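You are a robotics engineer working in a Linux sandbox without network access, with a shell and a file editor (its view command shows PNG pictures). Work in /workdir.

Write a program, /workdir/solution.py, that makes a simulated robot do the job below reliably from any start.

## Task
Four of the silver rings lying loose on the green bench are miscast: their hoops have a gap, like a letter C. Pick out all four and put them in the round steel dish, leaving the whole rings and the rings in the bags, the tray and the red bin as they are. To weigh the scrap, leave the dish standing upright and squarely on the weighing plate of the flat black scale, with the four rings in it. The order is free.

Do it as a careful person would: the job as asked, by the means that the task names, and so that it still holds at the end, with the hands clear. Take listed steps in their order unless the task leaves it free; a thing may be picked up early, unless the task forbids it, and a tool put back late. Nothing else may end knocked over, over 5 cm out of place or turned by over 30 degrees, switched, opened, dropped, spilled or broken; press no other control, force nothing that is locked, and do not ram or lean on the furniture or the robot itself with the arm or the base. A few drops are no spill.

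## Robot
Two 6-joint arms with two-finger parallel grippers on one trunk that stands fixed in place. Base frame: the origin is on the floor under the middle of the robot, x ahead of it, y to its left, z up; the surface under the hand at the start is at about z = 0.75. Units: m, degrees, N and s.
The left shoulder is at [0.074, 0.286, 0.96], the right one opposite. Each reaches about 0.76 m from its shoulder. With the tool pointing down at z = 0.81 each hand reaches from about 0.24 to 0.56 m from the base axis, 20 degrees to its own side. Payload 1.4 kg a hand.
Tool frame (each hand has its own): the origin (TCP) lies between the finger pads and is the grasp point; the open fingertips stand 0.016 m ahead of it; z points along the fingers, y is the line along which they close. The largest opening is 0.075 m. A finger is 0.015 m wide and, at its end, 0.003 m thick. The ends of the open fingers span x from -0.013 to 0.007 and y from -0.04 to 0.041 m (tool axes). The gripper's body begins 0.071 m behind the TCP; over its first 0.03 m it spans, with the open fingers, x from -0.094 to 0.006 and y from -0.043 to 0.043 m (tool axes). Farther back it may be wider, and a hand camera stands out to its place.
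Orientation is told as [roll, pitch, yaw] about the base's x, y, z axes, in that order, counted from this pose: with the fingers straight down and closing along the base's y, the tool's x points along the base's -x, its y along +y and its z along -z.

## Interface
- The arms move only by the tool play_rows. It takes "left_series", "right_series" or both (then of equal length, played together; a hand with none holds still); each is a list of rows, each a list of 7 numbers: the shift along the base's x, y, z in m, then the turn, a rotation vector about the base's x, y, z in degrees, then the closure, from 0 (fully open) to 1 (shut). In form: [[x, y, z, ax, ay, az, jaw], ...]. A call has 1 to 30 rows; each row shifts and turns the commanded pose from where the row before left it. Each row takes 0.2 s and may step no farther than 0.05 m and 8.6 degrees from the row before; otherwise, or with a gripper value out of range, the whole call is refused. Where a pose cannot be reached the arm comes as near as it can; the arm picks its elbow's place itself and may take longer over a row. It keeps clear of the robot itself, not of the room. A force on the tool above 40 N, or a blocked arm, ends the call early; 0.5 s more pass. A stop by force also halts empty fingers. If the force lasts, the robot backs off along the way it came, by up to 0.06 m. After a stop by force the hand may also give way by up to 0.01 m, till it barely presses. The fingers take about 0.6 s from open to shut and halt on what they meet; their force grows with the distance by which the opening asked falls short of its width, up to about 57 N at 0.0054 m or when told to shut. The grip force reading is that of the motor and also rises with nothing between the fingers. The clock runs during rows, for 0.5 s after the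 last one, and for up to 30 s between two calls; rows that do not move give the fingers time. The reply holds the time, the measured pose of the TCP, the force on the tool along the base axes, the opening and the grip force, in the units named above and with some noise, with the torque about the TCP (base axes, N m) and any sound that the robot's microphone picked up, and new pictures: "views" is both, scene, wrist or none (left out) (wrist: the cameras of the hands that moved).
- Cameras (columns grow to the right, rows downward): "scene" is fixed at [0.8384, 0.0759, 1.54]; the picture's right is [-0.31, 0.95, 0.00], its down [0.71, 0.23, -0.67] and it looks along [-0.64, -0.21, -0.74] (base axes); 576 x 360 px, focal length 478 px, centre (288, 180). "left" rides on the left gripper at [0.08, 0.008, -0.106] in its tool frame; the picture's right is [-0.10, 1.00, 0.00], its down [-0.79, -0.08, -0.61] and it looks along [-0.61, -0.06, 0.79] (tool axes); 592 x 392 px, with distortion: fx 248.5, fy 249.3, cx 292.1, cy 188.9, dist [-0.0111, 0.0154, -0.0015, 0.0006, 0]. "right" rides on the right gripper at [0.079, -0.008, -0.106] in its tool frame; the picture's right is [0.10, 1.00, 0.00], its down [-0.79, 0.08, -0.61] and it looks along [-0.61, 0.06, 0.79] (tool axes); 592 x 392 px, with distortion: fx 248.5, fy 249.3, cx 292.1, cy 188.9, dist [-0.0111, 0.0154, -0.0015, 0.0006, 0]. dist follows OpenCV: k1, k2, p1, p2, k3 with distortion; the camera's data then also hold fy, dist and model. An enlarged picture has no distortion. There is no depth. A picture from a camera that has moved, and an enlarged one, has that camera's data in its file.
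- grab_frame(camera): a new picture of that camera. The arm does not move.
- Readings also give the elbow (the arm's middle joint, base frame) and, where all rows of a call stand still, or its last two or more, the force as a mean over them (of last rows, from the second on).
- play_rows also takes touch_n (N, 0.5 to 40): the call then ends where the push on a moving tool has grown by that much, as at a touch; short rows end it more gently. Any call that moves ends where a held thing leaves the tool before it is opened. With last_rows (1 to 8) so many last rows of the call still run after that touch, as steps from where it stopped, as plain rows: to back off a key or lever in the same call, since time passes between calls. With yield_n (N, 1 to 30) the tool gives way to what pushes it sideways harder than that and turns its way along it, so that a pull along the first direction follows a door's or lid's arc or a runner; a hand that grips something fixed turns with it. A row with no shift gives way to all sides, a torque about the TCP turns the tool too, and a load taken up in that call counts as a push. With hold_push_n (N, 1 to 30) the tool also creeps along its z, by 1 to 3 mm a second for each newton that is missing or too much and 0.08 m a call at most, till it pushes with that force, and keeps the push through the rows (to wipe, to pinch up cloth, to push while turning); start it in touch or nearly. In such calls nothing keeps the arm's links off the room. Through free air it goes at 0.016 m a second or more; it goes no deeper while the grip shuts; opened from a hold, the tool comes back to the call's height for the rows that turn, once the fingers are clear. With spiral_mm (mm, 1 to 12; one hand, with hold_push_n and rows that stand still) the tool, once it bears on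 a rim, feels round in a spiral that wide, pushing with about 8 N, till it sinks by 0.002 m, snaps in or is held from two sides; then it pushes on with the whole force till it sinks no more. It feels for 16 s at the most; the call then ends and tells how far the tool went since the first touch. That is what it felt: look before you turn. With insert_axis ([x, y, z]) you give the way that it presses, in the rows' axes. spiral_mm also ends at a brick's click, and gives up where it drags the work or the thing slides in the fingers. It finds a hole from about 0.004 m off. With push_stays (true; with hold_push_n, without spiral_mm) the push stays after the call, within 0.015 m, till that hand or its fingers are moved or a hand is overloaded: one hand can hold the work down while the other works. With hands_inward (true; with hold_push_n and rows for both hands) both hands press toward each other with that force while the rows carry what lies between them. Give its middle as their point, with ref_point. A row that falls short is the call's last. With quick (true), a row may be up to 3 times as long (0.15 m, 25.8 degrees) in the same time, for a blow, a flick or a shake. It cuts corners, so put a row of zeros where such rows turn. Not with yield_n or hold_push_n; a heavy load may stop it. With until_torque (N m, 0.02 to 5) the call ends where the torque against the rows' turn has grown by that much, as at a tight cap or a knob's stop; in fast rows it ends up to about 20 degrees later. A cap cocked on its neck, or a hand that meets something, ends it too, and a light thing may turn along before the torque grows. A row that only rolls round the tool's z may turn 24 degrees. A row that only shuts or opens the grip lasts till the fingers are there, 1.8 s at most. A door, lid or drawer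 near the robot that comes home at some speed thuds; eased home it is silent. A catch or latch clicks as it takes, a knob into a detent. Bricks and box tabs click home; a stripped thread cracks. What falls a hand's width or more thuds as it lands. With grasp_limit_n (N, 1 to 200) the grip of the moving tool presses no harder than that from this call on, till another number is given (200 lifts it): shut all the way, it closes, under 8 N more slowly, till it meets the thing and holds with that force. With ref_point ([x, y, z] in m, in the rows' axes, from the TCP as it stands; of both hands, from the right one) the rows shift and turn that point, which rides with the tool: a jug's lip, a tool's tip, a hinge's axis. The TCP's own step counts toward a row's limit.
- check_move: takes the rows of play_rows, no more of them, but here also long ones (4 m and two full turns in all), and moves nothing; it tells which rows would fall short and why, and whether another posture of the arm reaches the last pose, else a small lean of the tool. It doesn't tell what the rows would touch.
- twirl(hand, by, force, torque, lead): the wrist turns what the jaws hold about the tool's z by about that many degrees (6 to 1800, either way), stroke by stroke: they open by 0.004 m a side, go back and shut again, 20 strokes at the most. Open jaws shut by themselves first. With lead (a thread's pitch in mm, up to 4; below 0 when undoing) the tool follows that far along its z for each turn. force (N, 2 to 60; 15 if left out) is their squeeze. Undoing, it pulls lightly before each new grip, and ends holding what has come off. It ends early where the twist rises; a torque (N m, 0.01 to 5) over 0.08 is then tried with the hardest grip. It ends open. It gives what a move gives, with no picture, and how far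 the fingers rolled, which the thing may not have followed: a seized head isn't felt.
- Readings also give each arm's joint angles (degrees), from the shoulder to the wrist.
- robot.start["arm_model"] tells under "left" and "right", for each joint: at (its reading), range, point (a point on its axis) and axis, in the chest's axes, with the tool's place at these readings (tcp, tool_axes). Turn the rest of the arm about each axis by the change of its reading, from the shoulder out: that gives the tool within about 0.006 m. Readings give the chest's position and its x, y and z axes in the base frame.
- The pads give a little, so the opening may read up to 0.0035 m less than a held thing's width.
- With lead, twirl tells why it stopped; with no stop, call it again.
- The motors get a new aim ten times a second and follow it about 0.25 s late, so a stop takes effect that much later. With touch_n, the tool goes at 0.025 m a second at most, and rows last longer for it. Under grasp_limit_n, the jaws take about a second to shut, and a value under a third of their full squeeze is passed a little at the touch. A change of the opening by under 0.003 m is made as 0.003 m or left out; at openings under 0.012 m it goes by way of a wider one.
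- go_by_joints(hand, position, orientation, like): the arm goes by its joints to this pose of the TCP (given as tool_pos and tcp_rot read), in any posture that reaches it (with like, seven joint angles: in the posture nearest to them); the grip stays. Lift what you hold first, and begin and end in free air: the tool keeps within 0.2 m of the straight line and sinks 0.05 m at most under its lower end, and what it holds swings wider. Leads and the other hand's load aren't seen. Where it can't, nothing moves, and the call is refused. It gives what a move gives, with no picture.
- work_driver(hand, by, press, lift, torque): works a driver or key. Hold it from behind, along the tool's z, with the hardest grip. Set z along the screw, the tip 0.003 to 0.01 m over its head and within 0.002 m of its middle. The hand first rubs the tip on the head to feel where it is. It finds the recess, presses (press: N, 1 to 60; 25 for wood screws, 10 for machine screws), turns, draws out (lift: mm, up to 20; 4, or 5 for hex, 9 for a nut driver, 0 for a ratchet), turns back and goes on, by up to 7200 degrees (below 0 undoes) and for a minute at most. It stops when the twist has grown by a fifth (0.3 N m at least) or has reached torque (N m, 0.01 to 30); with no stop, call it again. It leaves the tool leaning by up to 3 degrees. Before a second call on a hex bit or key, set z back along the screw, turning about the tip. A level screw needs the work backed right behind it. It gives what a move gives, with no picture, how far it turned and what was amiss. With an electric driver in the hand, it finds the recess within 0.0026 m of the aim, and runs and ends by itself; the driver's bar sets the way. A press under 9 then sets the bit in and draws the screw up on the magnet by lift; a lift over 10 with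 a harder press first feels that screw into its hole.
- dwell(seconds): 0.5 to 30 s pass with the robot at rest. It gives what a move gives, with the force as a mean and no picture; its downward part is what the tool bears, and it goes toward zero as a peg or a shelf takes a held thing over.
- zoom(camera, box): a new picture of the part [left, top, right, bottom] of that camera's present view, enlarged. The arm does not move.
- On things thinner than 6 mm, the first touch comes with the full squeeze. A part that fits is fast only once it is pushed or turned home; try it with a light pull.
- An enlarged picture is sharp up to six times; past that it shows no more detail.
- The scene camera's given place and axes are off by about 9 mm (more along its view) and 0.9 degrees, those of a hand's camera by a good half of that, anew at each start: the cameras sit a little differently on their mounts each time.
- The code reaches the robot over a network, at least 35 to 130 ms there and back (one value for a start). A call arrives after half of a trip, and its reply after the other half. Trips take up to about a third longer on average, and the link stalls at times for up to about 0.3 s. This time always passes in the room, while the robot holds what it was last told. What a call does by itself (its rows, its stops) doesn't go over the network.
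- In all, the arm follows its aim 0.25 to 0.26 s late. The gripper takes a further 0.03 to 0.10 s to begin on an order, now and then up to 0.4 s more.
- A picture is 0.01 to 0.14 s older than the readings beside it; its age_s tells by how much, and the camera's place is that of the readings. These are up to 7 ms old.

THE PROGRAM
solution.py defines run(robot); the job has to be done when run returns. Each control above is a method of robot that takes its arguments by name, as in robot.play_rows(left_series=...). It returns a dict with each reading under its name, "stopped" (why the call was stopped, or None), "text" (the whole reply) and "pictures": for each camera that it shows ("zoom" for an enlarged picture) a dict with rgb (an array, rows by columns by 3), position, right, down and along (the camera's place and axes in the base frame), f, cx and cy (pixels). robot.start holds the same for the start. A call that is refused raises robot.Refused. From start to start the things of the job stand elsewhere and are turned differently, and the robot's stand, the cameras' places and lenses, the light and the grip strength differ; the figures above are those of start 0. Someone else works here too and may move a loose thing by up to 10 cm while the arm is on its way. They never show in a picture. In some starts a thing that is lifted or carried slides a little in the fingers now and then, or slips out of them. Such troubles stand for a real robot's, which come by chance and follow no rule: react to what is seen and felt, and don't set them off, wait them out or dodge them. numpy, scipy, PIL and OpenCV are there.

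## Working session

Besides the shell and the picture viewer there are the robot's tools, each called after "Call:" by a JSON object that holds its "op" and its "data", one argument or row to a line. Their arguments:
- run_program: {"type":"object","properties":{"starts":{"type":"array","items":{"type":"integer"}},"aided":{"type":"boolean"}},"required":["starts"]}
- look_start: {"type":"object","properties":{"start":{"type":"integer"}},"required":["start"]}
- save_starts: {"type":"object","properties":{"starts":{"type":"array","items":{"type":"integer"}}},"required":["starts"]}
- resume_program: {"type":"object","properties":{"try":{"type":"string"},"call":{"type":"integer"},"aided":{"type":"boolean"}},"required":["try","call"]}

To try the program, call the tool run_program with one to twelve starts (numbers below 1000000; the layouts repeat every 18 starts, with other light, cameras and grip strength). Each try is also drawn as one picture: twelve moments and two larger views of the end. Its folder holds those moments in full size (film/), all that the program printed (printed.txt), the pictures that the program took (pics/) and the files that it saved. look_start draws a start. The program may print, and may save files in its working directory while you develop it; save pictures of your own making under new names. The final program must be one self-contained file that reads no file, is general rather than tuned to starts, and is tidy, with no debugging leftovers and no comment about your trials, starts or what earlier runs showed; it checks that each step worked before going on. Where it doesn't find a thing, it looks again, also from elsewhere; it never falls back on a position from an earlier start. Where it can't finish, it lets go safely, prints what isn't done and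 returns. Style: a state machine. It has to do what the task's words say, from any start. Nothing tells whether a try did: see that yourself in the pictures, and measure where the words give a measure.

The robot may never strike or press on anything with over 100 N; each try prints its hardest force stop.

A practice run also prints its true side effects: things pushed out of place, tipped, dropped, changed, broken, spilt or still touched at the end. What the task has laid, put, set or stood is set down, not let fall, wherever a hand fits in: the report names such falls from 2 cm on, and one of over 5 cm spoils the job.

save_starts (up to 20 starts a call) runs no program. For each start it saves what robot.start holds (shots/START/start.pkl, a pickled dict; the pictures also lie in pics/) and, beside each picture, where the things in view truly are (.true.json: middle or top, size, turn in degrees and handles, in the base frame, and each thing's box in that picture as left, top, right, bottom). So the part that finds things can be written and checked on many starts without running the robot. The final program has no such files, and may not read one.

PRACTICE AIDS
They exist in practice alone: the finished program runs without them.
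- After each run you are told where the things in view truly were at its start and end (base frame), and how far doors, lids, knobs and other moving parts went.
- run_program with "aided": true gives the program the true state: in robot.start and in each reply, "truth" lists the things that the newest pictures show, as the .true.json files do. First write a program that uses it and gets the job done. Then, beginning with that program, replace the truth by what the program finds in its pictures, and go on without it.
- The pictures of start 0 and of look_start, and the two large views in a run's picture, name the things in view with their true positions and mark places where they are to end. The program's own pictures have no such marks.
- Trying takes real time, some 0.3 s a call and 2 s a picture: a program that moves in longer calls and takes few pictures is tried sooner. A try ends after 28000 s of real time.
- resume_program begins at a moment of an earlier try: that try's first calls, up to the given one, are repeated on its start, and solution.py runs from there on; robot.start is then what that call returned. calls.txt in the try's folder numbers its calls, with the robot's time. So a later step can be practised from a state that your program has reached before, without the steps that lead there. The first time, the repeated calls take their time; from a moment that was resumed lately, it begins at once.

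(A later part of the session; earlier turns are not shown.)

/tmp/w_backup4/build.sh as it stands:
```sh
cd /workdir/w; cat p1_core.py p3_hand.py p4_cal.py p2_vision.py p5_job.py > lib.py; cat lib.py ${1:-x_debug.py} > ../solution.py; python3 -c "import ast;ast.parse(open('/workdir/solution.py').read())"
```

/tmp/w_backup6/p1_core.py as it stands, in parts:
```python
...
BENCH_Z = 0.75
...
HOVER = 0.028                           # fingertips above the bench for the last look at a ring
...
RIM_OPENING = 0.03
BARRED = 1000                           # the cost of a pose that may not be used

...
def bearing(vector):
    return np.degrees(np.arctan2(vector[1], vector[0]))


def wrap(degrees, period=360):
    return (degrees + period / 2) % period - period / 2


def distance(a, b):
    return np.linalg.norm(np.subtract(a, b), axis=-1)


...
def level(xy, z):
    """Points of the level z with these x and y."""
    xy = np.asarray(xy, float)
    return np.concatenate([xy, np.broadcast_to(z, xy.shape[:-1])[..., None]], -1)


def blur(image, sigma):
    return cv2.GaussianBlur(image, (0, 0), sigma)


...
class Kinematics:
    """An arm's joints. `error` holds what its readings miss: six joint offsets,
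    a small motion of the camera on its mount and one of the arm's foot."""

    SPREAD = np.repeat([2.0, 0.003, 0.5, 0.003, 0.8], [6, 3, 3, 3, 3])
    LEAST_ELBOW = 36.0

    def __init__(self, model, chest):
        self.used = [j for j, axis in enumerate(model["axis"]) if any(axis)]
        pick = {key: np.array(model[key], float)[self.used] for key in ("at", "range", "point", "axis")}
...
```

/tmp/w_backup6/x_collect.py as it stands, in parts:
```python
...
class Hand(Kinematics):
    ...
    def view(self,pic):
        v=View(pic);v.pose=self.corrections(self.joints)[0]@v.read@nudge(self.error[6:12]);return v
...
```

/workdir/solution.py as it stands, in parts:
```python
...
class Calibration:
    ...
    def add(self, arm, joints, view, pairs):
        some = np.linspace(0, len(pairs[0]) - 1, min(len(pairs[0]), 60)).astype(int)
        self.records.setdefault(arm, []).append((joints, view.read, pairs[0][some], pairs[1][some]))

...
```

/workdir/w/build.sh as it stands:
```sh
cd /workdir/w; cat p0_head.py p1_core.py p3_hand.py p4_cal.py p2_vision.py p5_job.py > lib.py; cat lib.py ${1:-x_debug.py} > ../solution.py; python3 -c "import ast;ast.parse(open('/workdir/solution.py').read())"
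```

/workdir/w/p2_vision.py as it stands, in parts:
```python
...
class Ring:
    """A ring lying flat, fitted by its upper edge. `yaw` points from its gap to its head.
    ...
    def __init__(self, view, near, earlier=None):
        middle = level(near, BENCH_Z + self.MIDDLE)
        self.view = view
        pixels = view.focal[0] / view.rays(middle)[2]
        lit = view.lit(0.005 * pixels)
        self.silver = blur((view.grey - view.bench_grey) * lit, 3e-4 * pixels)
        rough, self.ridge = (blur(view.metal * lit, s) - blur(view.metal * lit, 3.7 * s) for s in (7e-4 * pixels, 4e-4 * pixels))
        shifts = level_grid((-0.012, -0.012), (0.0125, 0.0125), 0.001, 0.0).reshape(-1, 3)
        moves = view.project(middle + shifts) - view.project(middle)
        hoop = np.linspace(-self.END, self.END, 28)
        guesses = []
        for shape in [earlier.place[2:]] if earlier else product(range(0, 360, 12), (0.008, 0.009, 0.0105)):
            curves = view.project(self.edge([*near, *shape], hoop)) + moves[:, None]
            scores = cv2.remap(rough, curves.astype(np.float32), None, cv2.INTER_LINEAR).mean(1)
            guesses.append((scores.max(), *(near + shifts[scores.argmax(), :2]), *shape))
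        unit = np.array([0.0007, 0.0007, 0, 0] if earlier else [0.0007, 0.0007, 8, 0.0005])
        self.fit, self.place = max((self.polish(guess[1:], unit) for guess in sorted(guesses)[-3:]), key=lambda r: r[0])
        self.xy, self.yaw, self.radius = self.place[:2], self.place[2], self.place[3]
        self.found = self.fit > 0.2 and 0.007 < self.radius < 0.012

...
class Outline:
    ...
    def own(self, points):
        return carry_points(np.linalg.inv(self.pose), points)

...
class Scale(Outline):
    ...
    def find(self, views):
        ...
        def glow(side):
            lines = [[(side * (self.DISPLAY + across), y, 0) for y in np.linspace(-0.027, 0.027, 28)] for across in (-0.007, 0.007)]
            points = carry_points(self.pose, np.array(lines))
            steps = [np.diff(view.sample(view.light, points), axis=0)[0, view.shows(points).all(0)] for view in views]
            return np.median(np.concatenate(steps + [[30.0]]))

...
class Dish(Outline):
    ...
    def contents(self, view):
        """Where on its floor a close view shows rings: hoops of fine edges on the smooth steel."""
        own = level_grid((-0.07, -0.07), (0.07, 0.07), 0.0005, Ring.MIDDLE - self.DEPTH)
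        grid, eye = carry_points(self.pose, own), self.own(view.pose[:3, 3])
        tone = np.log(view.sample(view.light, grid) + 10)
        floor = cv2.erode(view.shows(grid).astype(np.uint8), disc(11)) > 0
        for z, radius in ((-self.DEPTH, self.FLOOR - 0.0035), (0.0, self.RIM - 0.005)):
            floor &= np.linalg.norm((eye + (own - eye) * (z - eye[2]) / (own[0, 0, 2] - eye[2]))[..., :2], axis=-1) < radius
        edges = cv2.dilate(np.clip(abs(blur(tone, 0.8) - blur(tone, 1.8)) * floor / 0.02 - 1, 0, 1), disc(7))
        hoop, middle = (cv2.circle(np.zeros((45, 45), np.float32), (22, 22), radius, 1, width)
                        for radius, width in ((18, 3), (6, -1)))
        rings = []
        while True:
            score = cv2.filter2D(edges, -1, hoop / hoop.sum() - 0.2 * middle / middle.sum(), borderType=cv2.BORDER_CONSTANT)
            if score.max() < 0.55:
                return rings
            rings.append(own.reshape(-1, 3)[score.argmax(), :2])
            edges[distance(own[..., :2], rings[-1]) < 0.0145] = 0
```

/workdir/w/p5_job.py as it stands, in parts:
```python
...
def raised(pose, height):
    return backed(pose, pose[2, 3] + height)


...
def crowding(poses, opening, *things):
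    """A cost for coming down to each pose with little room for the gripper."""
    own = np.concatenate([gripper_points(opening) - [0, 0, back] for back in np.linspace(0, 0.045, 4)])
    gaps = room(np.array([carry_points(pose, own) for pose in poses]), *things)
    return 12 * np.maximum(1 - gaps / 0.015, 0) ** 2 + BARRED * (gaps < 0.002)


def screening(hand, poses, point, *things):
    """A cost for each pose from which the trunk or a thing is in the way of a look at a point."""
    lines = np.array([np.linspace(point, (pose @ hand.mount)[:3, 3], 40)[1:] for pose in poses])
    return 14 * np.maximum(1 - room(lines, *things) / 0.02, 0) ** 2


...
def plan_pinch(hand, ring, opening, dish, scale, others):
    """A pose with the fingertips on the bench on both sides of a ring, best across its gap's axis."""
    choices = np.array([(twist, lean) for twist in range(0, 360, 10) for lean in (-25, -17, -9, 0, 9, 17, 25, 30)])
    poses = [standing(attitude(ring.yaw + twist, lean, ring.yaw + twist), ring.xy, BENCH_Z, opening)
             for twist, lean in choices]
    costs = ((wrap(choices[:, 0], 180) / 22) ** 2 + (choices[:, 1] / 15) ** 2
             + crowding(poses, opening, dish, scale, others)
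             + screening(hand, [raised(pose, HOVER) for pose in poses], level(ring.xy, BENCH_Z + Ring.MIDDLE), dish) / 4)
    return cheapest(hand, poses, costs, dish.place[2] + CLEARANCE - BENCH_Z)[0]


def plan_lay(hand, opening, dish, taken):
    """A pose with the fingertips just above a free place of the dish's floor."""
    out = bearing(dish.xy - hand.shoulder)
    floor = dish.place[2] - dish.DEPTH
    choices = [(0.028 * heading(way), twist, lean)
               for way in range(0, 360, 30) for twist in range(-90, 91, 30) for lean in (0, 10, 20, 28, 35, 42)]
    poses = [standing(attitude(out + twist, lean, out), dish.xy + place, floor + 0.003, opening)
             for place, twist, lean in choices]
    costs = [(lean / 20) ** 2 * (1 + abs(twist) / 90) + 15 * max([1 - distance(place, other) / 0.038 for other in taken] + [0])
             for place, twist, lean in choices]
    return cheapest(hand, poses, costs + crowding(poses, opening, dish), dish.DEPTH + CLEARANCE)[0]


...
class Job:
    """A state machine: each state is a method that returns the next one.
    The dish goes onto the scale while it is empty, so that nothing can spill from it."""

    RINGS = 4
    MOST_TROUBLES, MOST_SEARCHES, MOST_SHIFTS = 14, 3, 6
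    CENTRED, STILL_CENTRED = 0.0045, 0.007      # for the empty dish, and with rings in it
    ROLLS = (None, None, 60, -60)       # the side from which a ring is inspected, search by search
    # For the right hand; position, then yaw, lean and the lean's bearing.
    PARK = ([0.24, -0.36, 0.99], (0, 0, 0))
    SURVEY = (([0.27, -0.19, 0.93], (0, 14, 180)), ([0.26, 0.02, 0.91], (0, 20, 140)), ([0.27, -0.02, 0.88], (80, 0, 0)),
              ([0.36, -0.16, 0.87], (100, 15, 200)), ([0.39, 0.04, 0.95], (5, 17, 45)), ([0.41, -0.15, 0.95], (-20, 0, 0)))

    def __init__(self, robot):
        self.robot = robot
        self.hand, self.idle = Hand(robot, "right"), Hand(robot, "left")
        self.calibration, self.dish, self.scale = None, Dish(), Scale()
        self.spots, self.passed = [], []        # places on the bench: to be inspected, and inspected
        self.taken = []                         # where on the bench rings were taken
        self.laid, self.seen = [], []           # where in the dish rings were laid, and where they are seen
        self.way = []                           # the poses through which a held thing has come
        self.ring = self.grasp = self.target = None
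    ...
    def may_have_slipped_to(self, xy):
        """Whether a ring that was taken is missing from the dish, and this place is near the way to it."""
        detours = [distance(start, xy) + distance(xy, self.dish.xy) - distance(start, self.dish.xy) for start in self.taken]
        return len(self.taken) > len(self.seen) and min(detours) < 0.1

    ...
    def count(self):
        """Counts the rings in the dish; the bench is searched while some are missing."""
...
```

```bash
cd /workdir/w; python3 - <<'E'
def edit(f,pairs):
    s=open(f).read()
    for a,b in pairs:
        assert s.count(a)==1,(s.count(a),a)
        s=s.replace(a,b)
    open(f,'w').write(s)
edit('p2_vision.py',[
('''        rough, self.ridge = (blur(view.metal * lit, s) - blur(view.metal * lit, 3.7 * s) for s in (7e-4 * pixels, 4e-4 * pixels))
''','''        rough, self.ridge = (blur(view.metal * lit, sigma) - blur(view.metal * lit, 3.7 * sigma)
                             for sigma in (7e-4 * pixels, 4e-4 * pixels))
'''),
('''            lines = [[(side * (self.DISPLAY + across), y, 0) for y in np.linspace(-0.027, 0.027, 28)] for across in (-0.007, 0.007)]
''','''            lines = [[(side * (self.DISPLAY + across), y, 0) for y in np.linspace(-0.027, 0.027, 28)]
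                     for across in (-0.007, 0.007)]
'''),
('''            floor &= np.linalg.norm((eye + (own - eye) * (z - eye[2]) / (own[0, 0, 2] - eye[2]))[..., :2], axis=-1) < radius
''','''            sighted = eye + (own - eye) * (z - eye[2]) / (own[0, 0, 2] - eye[2])
            floor &= np.linalg.norm(sighted[..., :2], axis=-1) < radius
'''),
('''        rings = []
        while True:
            score = cv2.filter2D(edges, -1, hoop / hoop.sum() - 0.2 * middle / middle.sum(), borderType=cv2.BORDER_CONSTANT)
''','''        stencil, rings = hoop / hoop.sum() - 0.2 * middle / middle.sum(), []
        while True:
            score = cv2.filter2D(edges, -1, stencil, borderType=cv2.BORDER_CONSTANT)
'''),
])
edit('p5_job.py',[
('''    costs = ((wrap(choices[:, 0], 180) / 22) ** 2 + (choices[:, 1] / 15) ** 2
             + crowding(poses, opening, dish, scale, others)
             + screening(hand, [raised(pose, HOVER) for pose in poses], level(ring.xy, BENCH_Z + Ring.MIDDLE), dish) / 4)
''','''    hovering = [raised(pose, HOVER) for pose in poses]
    costs = ((wrap(choices[:, 0], 180) / 22) ** 2 + (choices[:, 1] / 15) ** 2
             + crowding(poses, opening, dish, scale, others)
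             + screening(hand, hovering, level(ring.xy, BENCH_Z + Ring.MIDDLE), dish) / 4)
'''),
('''def plan_lay(hand, opening, dish, taken):''','''def plan_lay(hand, opening, dish, others):'''),
('''    costs = [(lean / 20) ** 2 * (1 + abs(twist) / 90) + 15 * max([1 - distance(place, other) / 0.038 for other in taken] + [0])
             for place, twist, lean in choices]
''','''    costs = [(lean / 20) ** 2 * (1 + abs(twist) / 90)
             + 15 * max([1 - distance(place, other) / 0.038 for other in others] + [0])
             for place, twist, lean in choices]
'''),
('''    SURVEY = (([0.27, -0.19, 0.93], (0, 14, 180)), ([0.26, 0.02, 0.91], (0, 20, 140)), ([0.27, -0.02, 0.88], (80, 0, 0)),
              ([0.36, -0.16, 0.87], (100, 15, 200)), ([0.39, 0.04, 0.95], (5, 17, 45)), ([0.41, -0.15, 0.95], (-20, 0, 0)))
''','''    SURVEY = (([0.27, -0.19, 0.93], (0, 14, 180)), ([0.26, 0.02, 0.91], (0, 20, 140)),
              ([0.27, -0.02, 0.88], (80, 0, 0)), ([0.36, -0.16, 0.87], (100, 15, 200)),
              ([0.39, 0.04, 0.95], (5, 17, 45)), ([0.41, -0.15, 0.95], (-20, 0, 0)))
'''),
('''        detours = [distance(start, xy) + distance(xy, self.dish.xy) - distance(start, self.dish.xy) for start in self.taken]
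''','''        end = self.dish.xy
        detours = [distance(start, xy) + distance(xy, end) - distance(start, end) for start in self.taken]
'''),
('''    ROLLS = (None, None, 60, -60)       # the side from which a ring is inspected, search by search
    # For the right hand; position, then yaw, lean and the lean's bearing.
''','''    ROLLS = (None, None, 60, -60)               # the side from which a ring is inspected, search by search
    # The right hand's posts, mirrored for the left: position, then yaw, lean and the lean's bearing.
'''),
])
edit('p3_hand.py',[('''    """An arm's''','''    """An arm's''')] if False else [])
edit('p1_core.py',[('''BARRED = 1000 ''','''BARRED = 1000 ''')])
E
sh build.sh p6_tail.py; cd ..; python3 - <<'E'
import ast,re,collections
src=open('/workdir/solution.py').read();t=ast.parse(src)
names=collections.Counter(re.findall(r"[A-Za-z_][A-Za-z_0-9]*",src))
defs=set()
for n in ast.walk(t):
    if isinstance(n,(ast.FunctionDef,ast.ClassDef)): defs.add(n.name)
    if isinstance(n,ast.Name) and isinstance(n.ctx,ast.Store): defs.add(n.id)
    if isinstance(n,ast.Attribute) and isinstance(n.ctx,ast.Store): defs.add(n.attr)
    if isinstance(n,ast.arg): defs.add(n.arg)
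print([d for d in defs if names[d]<2])
# unused locals
for f in ast.walk(t):
    if isinstance(f,ast.FunctionDef):
        st={n.id for n in ast.walk(f) if isinstance(n,ast.Name) and isinstance(n.ctx,ast.Store)}|{a.arg for a in f.args.args}
        ld={n.id for n in ast.walk(f) if isinstance(n,ast.Name) and isinstance(n.ctx,ast.Load)}
        u=st-ld-{'_','self'}
        if u: print(f.name,u)
# attributes stored but never loaded
st={n.attr for n in ast.walk(t) if isinstance(n,ast.Attribute) and isinstance(n.ctx,ast.Store)};ld={n.attr for n in ast.walk(t) if isinstance(n,ast.Attribute) and isinstance(n.ctx,ast.Load)}
print(st-ld)
print(len(src.splitlines()),max(map(len,src.splitlines())))
E
sed -n 1,32p solution.py; sed -n '/^class Job/,$p' solution.py
```

```text
[]
set()
1222 120
"""Puts the steel dish on the scale's weighing plate and the four miscast, C-shaped rings in the dish.

The robot first surveys the bench; the bench's mottled pattern, seen by the fixed camera and a hand
camera, corrects the cameras and the arm. It sets the empty dish on the plate and looks whether it is
centred. Then it inspects each lone ring from close by, lays those with a gap on the dish's floor and
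counts what lies there. After any trouble it sets down what it holds and surveys the bench anew.

Lengths are in metres and angles in degrees; poses are 4 x 4 matrices in the base frame.
"""

from itertools import product

import cv2
import numpy as np
from scipy.optimize import least_squares, minimize
from scipy.spatial.transform import Rotation

BENCH_Z = 0.75
DOWN = np.diag([-1.0, 1.0, -1.0])       # tool axes with the fingers straight down
TIP = 0.016                             # fingertips ahead of the TCP
FULL_OPENING = 0.075
TRUNK_FRONT, TRUNK_Z = 0.162, (0.785, 0.855)
WORK_AREA = np.array([[0.15, -0.42], [0.72, 0.34]])
CRUISE_Z = 0.845
HOVER = 0.028                           # fingertips above the bench for the last look at a ring
CLEARANCE = 0.012                       # a carried ring above the dish's rim
RIM_OPENING = 0.03
BARRED = 1000                           # the cost of a pose that may not be used


# ---------------------------------------------------------------- geometry

class Job:
    """A state machine: each state is a method that returns the next one.
    The dish goes onto the scale while it is empty, so that nothing can spill from it."""

    RINGS = 4
    MOST_TROUBLES, MOST_SEARCHES, MOST_SHIFTS = 14, 3, 6
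    CENTRED, STILL_CENTRED = 0.0045, 0.007      # for the empty dish, and with rings in it
    ROLLS = (None, None, 60, -60)               # the side from which a ring is inspected, search by search
    # The right hand's posts, mirrored for the left: position, then yaw, lean and the lean's bearing.
    PARK = ([0.24, -0.36, 0.99], (0, 0, 0))
    SURVEY = (([0.27, -0.19, 0.93], (0, 14, 180)), ([0.26, 0.02, 0.91], (0, 20, 140)),
              ([0.27, -0.02, 0.88], (80, 0, 0)), ([0.36, -0.16, 0.87], (100, 15, 200)),
              ([0.39, 0.04, 0.95], (5, 17, 45)), ([0.41, -0.15, 0.95], (-20, 0, 0)))

    def __init__(self, robot):
        self.robot = robot
        self.hand, self.idle = Hand(robot, "right"), Hand(robot, "left")
        self.calibration, self.dish, self.scale = None, Dish(), Scale()
        self.spots, self.passed = [], []        # places on the bench: to be inspected, and inspected
        self.taken = []                         # where on the bench rings were taken
        self.laid, self.seen = [], []           # where in the dish rings were laid, and where they are seen
        self.way = []                           # the poses through which a held thing has come
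        self.ring = self.grasp = self.target = None
        self.centred, self.allowance = False, np.zeros(3)
        self.searches = self.shifts = self.troubles = 0

    def run(self):
        state = self.map_bench
        while state:
            try:
                state = state()
            except Exception as trouble:
                print(f"{state.__name__}: {trouble}")
                self.troubles += 1
                if self.troubles > self.MOST_TROUBLES:
                    state = self.finish
                else:
                    state = self.change_hands if isinstance(trouble, OutOfReach) else self.recover

    @property
    def gathered(self):
        return min(len(self.taken), len(self.seen))

    # ------------------------------------------------------------ looking

    def post(self, hand, position, angles):
        side = 1 if hand.name == "right" else -1
        return frame(attitude(*np.multiply(angles, [side, 1, side])), np.multiply(position, [1, side, 1]))

    def scene(self):
        view = View(self.robot.grab_frame(camera="scene")["pictures"]["scene"])
        if self.calibration:
            view.pose = self.calibration.scene.pose
        return view

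    def calibrate(self, view, joints, reaches):
        pairs = self.calibration.locate(self.hand.place(view, joints), reaches)
        if pairs:
            self.calibration.add(self.hand, joints, view, pairs)
            self.calibration.refit()
        self.hand.place(view, joints)
        return bool(pairs)

    def look(self):
        view = self.hand.picture()
        self.calibrate(view, self.hand.joints, (8,))
        self.note_spots(view)
        return view

    def look_at(self, point, span, roll=None):
        self.hand.travel(plan_look(self.hand, point, span, self.dish, self.scale, roll))
        return self.look()

    def note_spots(self, view):
        for spot in ring_spots(view):
            if (all(distance(spot, known) > 0.02 for known in self.spots + self.passed)
                    and min(self.dish.beside(spot), self.scale.beside(spot)) > 0):
                self.spots.append(spot)

    def forget(self, spot):
        self.spots = [other for other in self.spots if distance(other, spot) > 0.02]

    def enlarge(self, view, xy):
        return self.hand.close_up(view, level(xy, BENCH_Z + Ring.MIDDLE), 0.03)

    def may_have_slipped_to(self, xy):
        """Whether a ring that was taken is missing from the dish, and this place is near the way to it."""
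        end = self.dish.xy
        detours = [distance(start, xy) + distance(xy, end) - distance(start, end) for start in self.taken]
        return len(self.taken) > len(self.seen) and min(detours) < 0.1

    def track(self, thing, *views, free=None):
        """Makes sure that the dish or the scale is still about where it was, and returns its level shift."""
        before = thing.place[:3].copy()
        if thing.refine(views, free).support < 0.25 or distance(before, thing.place[:3]) > 0.02:
            raise Trouble(f"the {type(thing).__name__.lower()} is not where it was")
        thing.place[2] = before[2]
        return thing.place[:3] - before

    # ------------------------------------------------------------ holding

    def take(self, force):
        self.hand.set_jaws(0.0, grasp_limit_n=force)
        self.check_hold()
        self.way = [self.grasp]

    def check_hold(self):
        if self.hand.is_empty():
            raise Trouble("nothing is in the fingers")

    def bring(self, goal, pace, tolerance=None):
        """Takes what the hand holds to a pose."""
        self.hand.move(goal, pace=pace, rest=2)
        self.check_hold()
        if tolerance:
            self.hand.settle(goal, tolerance)
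        self.way.append(goal)

    def let_go(self):
        """Takes back what has not got to its place, opens the fingers a little and draws back."""
        hand, way, self.way = self.hand, self.way, []
        if way and not hand.is_empty():
            hand.move(*way[::-1], pace=0.01, rest=2)
        hand.load = 0.0
        if hand.closure == 1:
            hand.set_jaws(hand.width + 0.012)
        hand.rise()

    # ------------------------------------------------------------ states: taking stock

    def map_bench(self):
        for hand in (self.idle, self.hand):
            hand.travel(self.post(hand, *self.PARK))
        self.calibration = self.calibration or Calibration(self.scene())
        return self.survey

    def survey(self):
        """Looks over the bench, each time from somewhat other places."""
        hand, shots = self.hand, []
        offset = 0.03 * (self.searches > 0) * level(heading(120 * self.searches + 90), 0.3)
        self.searches += 1
        poses = np.array([self.post(hand, position + offset, angles) for position, angles in self.SURVEY])
        for pose in poses[hand.solve(poses)[1] < 0.01]:
            hand.travel(pose)
            shots.append((hand.picture(), hand.joints))
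        hand.measure_tips([view for view, _ in shots])
        missed = [shot for shot in shots if not self.calibrate(*shot, (30, 6))]
        missed = [shot for shot in missed if not self.calibrate(*shot, (30, 6))]
        if len(missed) > len(shots) - 3:
            raise Trouble("the bench's pattern is not recognised")
        hand.travel(self.post(hand, *self.PARK))
        views = [hand.place(*shot) for shot in shots] + [self.scene()]
        if min(self.dish.find(views).support, self.scale.find(views).support) < Outline.FOUND:
            raise Trouble("the dish or the scale is not found")
        self.spots, self.passed = [], []
        for view in views:
            self.note_spots(view)
        return self.size_up

    def size_up(self):
        """Looks at the scale and sees whether the dish stands on the middle of its plate."""
        dish, scale, self.centred = self.dish, self.scale, False
        view = self.look_at(scale.place[:3], 0.39)
        self.track(scale, view)
        if distance(dish.xy, scale.pan[:2]) < 0.03:
            self.track(dish, view)
        tolerance = self.STILL_CENTRED if self.taken or self.shifts > 2 else self.CENTRED
        self.centred = distance(dish.place[:3], scale.pan + [0, 0, dish.HEIGHT]) < tolerance
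        return self.count if self.centred or self.shifts >= self.MOST_SHIFTS else self.grip_dish

    def count(self):
        """Counts the rings in the dish; the bench is searched while some are missing."""
        dish = self.dish
        view = self.look_at(dish.place[:3], 0.3)
        self.track(dish, view)
        self.seen = dish.contents(self.hand.close_up(view, dish.place[:3] - [0, 0, 0.02], 0.075))
        if self.gathered >= self.RINGS:
            return self.finish
        if self.spots:
            return self.inspect
        return self.survey if self.searches < self.MOST_SEARCHES else self.finish

    # ------------------------------------------------------------ states: the dish

    def grip_dish(self):
        """Takes the dish by its wall. If it was set down a little off, the next aim allows for that."""
        hand, miss = self.hand, level(self.dish.xy - self.scale.pan[:2], 0.0)
        if np.linalg.norm(miss) < 0.015:
            self.allowance -= 0.7 * np.clip(miss, -0.005, 0.005)
        self.grasp, self.target = plan_shift(hand, self.dish, self.scale)
        hand.travel(raised(self.grasp, 0.035), RIM_OPENING)
        correction = self.track(self.dish, self.look(), free=[0, 1, 2])
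        self.grasp, self.target = shifted(self.grasp, correction), shifted(self.target, correction + self.allowance)
        for height, tolerance in ((0.025, 0.003), (0.0, 0.0015)):
            hand.move(raised(self.grasp, height), pace=0.012)
            hand.settle(raised(self.grasp, height), tolerance)
        self.take(200)
        return self.shift_dish

    def shift_dish(self):
        hand, dish = self.hand, self.dish
        self.shifts += 1
        grip = np.linalg.inv(dish.pose) @ self.grasp
        hand.load, hand.load_point = dish.WEIGHT, carry_points(np.linalg.inv(grip), np.array([0, 0, -dish.DEPTH]))
        self.bring(shifted(grip, level(dish.xy, self.scale.pan[2] + dish.HEIGHT + 0.02)), 0.008, 0.003)
        self.bring(shifted(self.target, [0, 0, 0.02]), 0.015, 0.003)
        return self.set_down

    def set_down(self):
        self.bring(self.target, 0.005)
        self.hand.load, self.way = 0.0, []
        self.hand.move(self.target, pace=0.005, rest=2)
        self.let_go()
        self.dish.place = np.r_[self.scale.pan + [0, 0, Dish.HEIGHT], 0, 0, 0]
        return self.size_up

    # ------------------------------------------------------------ states: a ring

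    def inspect(self):
        """Looks closely at the nearest thing that may be a ring."""
        if not self.spots:
            return self.size_up
        spot = min(self.spots, key=lambda xy: xy[0])
        try:
            view = self.look_at(level(spot, BENCH_Z + Ring.MIDDLE), 0.22, self.ROLLS[self.searches % len(self.ROLLS)])
        except OutOfReach:
            self.forget(spot)
            self.passed.append(spot)
            return self.inspect
        self.forget(spot)
        spot = min(ring_spots(view) + [spot], key=lambda xy: distance(xy, spot) or 0.02)
        view = self.enlarge(view, spot)
        self.ring = Ring(view, spot)
        if self.ring.found and self.ring.is_open():
            return self.approach
        self.ring = StandingRing(view, spot)
        if self.ring.found and self.may_have_slipped_to(spot):
            return self.approach
        self.passed.append(spot)
        return self.inspect

    def approach(self):
        """Hovers over the ring and makes sure that it is still there."""
        hand, ring = self.hand, self.ring
        opening = 2 * ring.radius + 0.018
        self.forget(ring.xy)
        plan_lay(hand, opening, self.dish, self.laid + self.seen)
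        self.grasp = plan_pinch(hand, ring, opening, self.dish, self.scale, self.spots + self.passed)
        hand.travel(raised(self.grasp, HOVER), opening)
        self.ring = type(ring)(self.enlarge(self.look(), ring.xy), ring.xy, ring)
        self.forget(ring.xy)
        if not self.ring.found:
            return self.inspect
        self.grasp = shifted(self.grasp, level(self.ring.xy - ring.xy, 0.0))
        return self.pinch

    def pinch(self):
        hand = self.hand
        for height, tolerance in ((0.018, 0.0025), (0.003, 0.0015)):
            goal = raised(self.grasp, height)
            hand.move(goal, pace=0.01)
            hand.settle(goal, tolerance)
        hand.touch_down(goal)
        self.taken.append(self.ring.xy)
        self.take(20)
        return self.carry

    def carry(self):
        """Brings the ring over the dish, a little higher than the rim, and makes sure where the dish is."""
        hand, dish = self.hand, self.dish
        self.bring(raised(self.grasp, dish.place[2] + CLEARANCE - BENCH_Z), 0.015, 0.004)
        self.target = plan_lay(hand, hand.width + 0.012, dish, self.laid + self.seen)
        self.bring(raised(self.target, dish.DEPTH + CLEARANCE), 0.025)
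        self.target = shifted(self.target, self.track(dish, self.look(), self.scene()))
        return self.lay

    def lay(self):
        self.bring(raised(self.target, 0.012), 0.012, 0.003)
        self.bring(self.target, 0.008)
        self.way, self.searches = [], 0
        self.laid.append(carry_points(self.target, np.array([0, 0, TIP]))[:2] - self.dish.xy)
        self.let_go()
        return self.size_up if len(self.taken) >= self.RINGS else self.count

    # ------------------------------------------------------------ states: trouble and the end

    def recover(self):
        self.let_go()
        return self.survey if self.calibration else self.map_bench

    def change_hands(self):
        self.let_go()
        self.hand, self.idle = self.idle, self.hand
        self.searches = 0
        return self.map_bench

    def finish(self):
        for step in (self.let_go, lambda: self.hand.travel(self.post(self.hand, *self.PARK))):
            try:
                step()
            except Exception as trouble:
                print(f"finish: {trouble}")
        if self.gathered < self.RINGS:
            print(f"Not done: only {self.gathered} of the {self.RINGS} miscast rings are seen in the dish.")
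        if not self.centred:
            print("Not done: the dish does not stand squarely on the weighing plate.")


def run(robot):
    Job(robot).run()
```

```bash
cd /workdir/w; python3 - <<'E'
s=open('p5_job.py').read()
a='''        """Hovers over the ring and makes sure that it is still there."""'''
assert a in s
s=s.replace(a,'''        """Makes sure that this hand reaches both dish and ring, then hovers and sees that the ring is still there."""''')
open('p5_job.py','w').write(s)
E
sh build.sh p6_tail.py; awk 'length>120' ../solution.py; cp ../solution.py /workdir/sol_final1.py; md5sum ../solution.py
```

```text
dc9779f60a658444796f8c1b417fa907  ../solution.py
```

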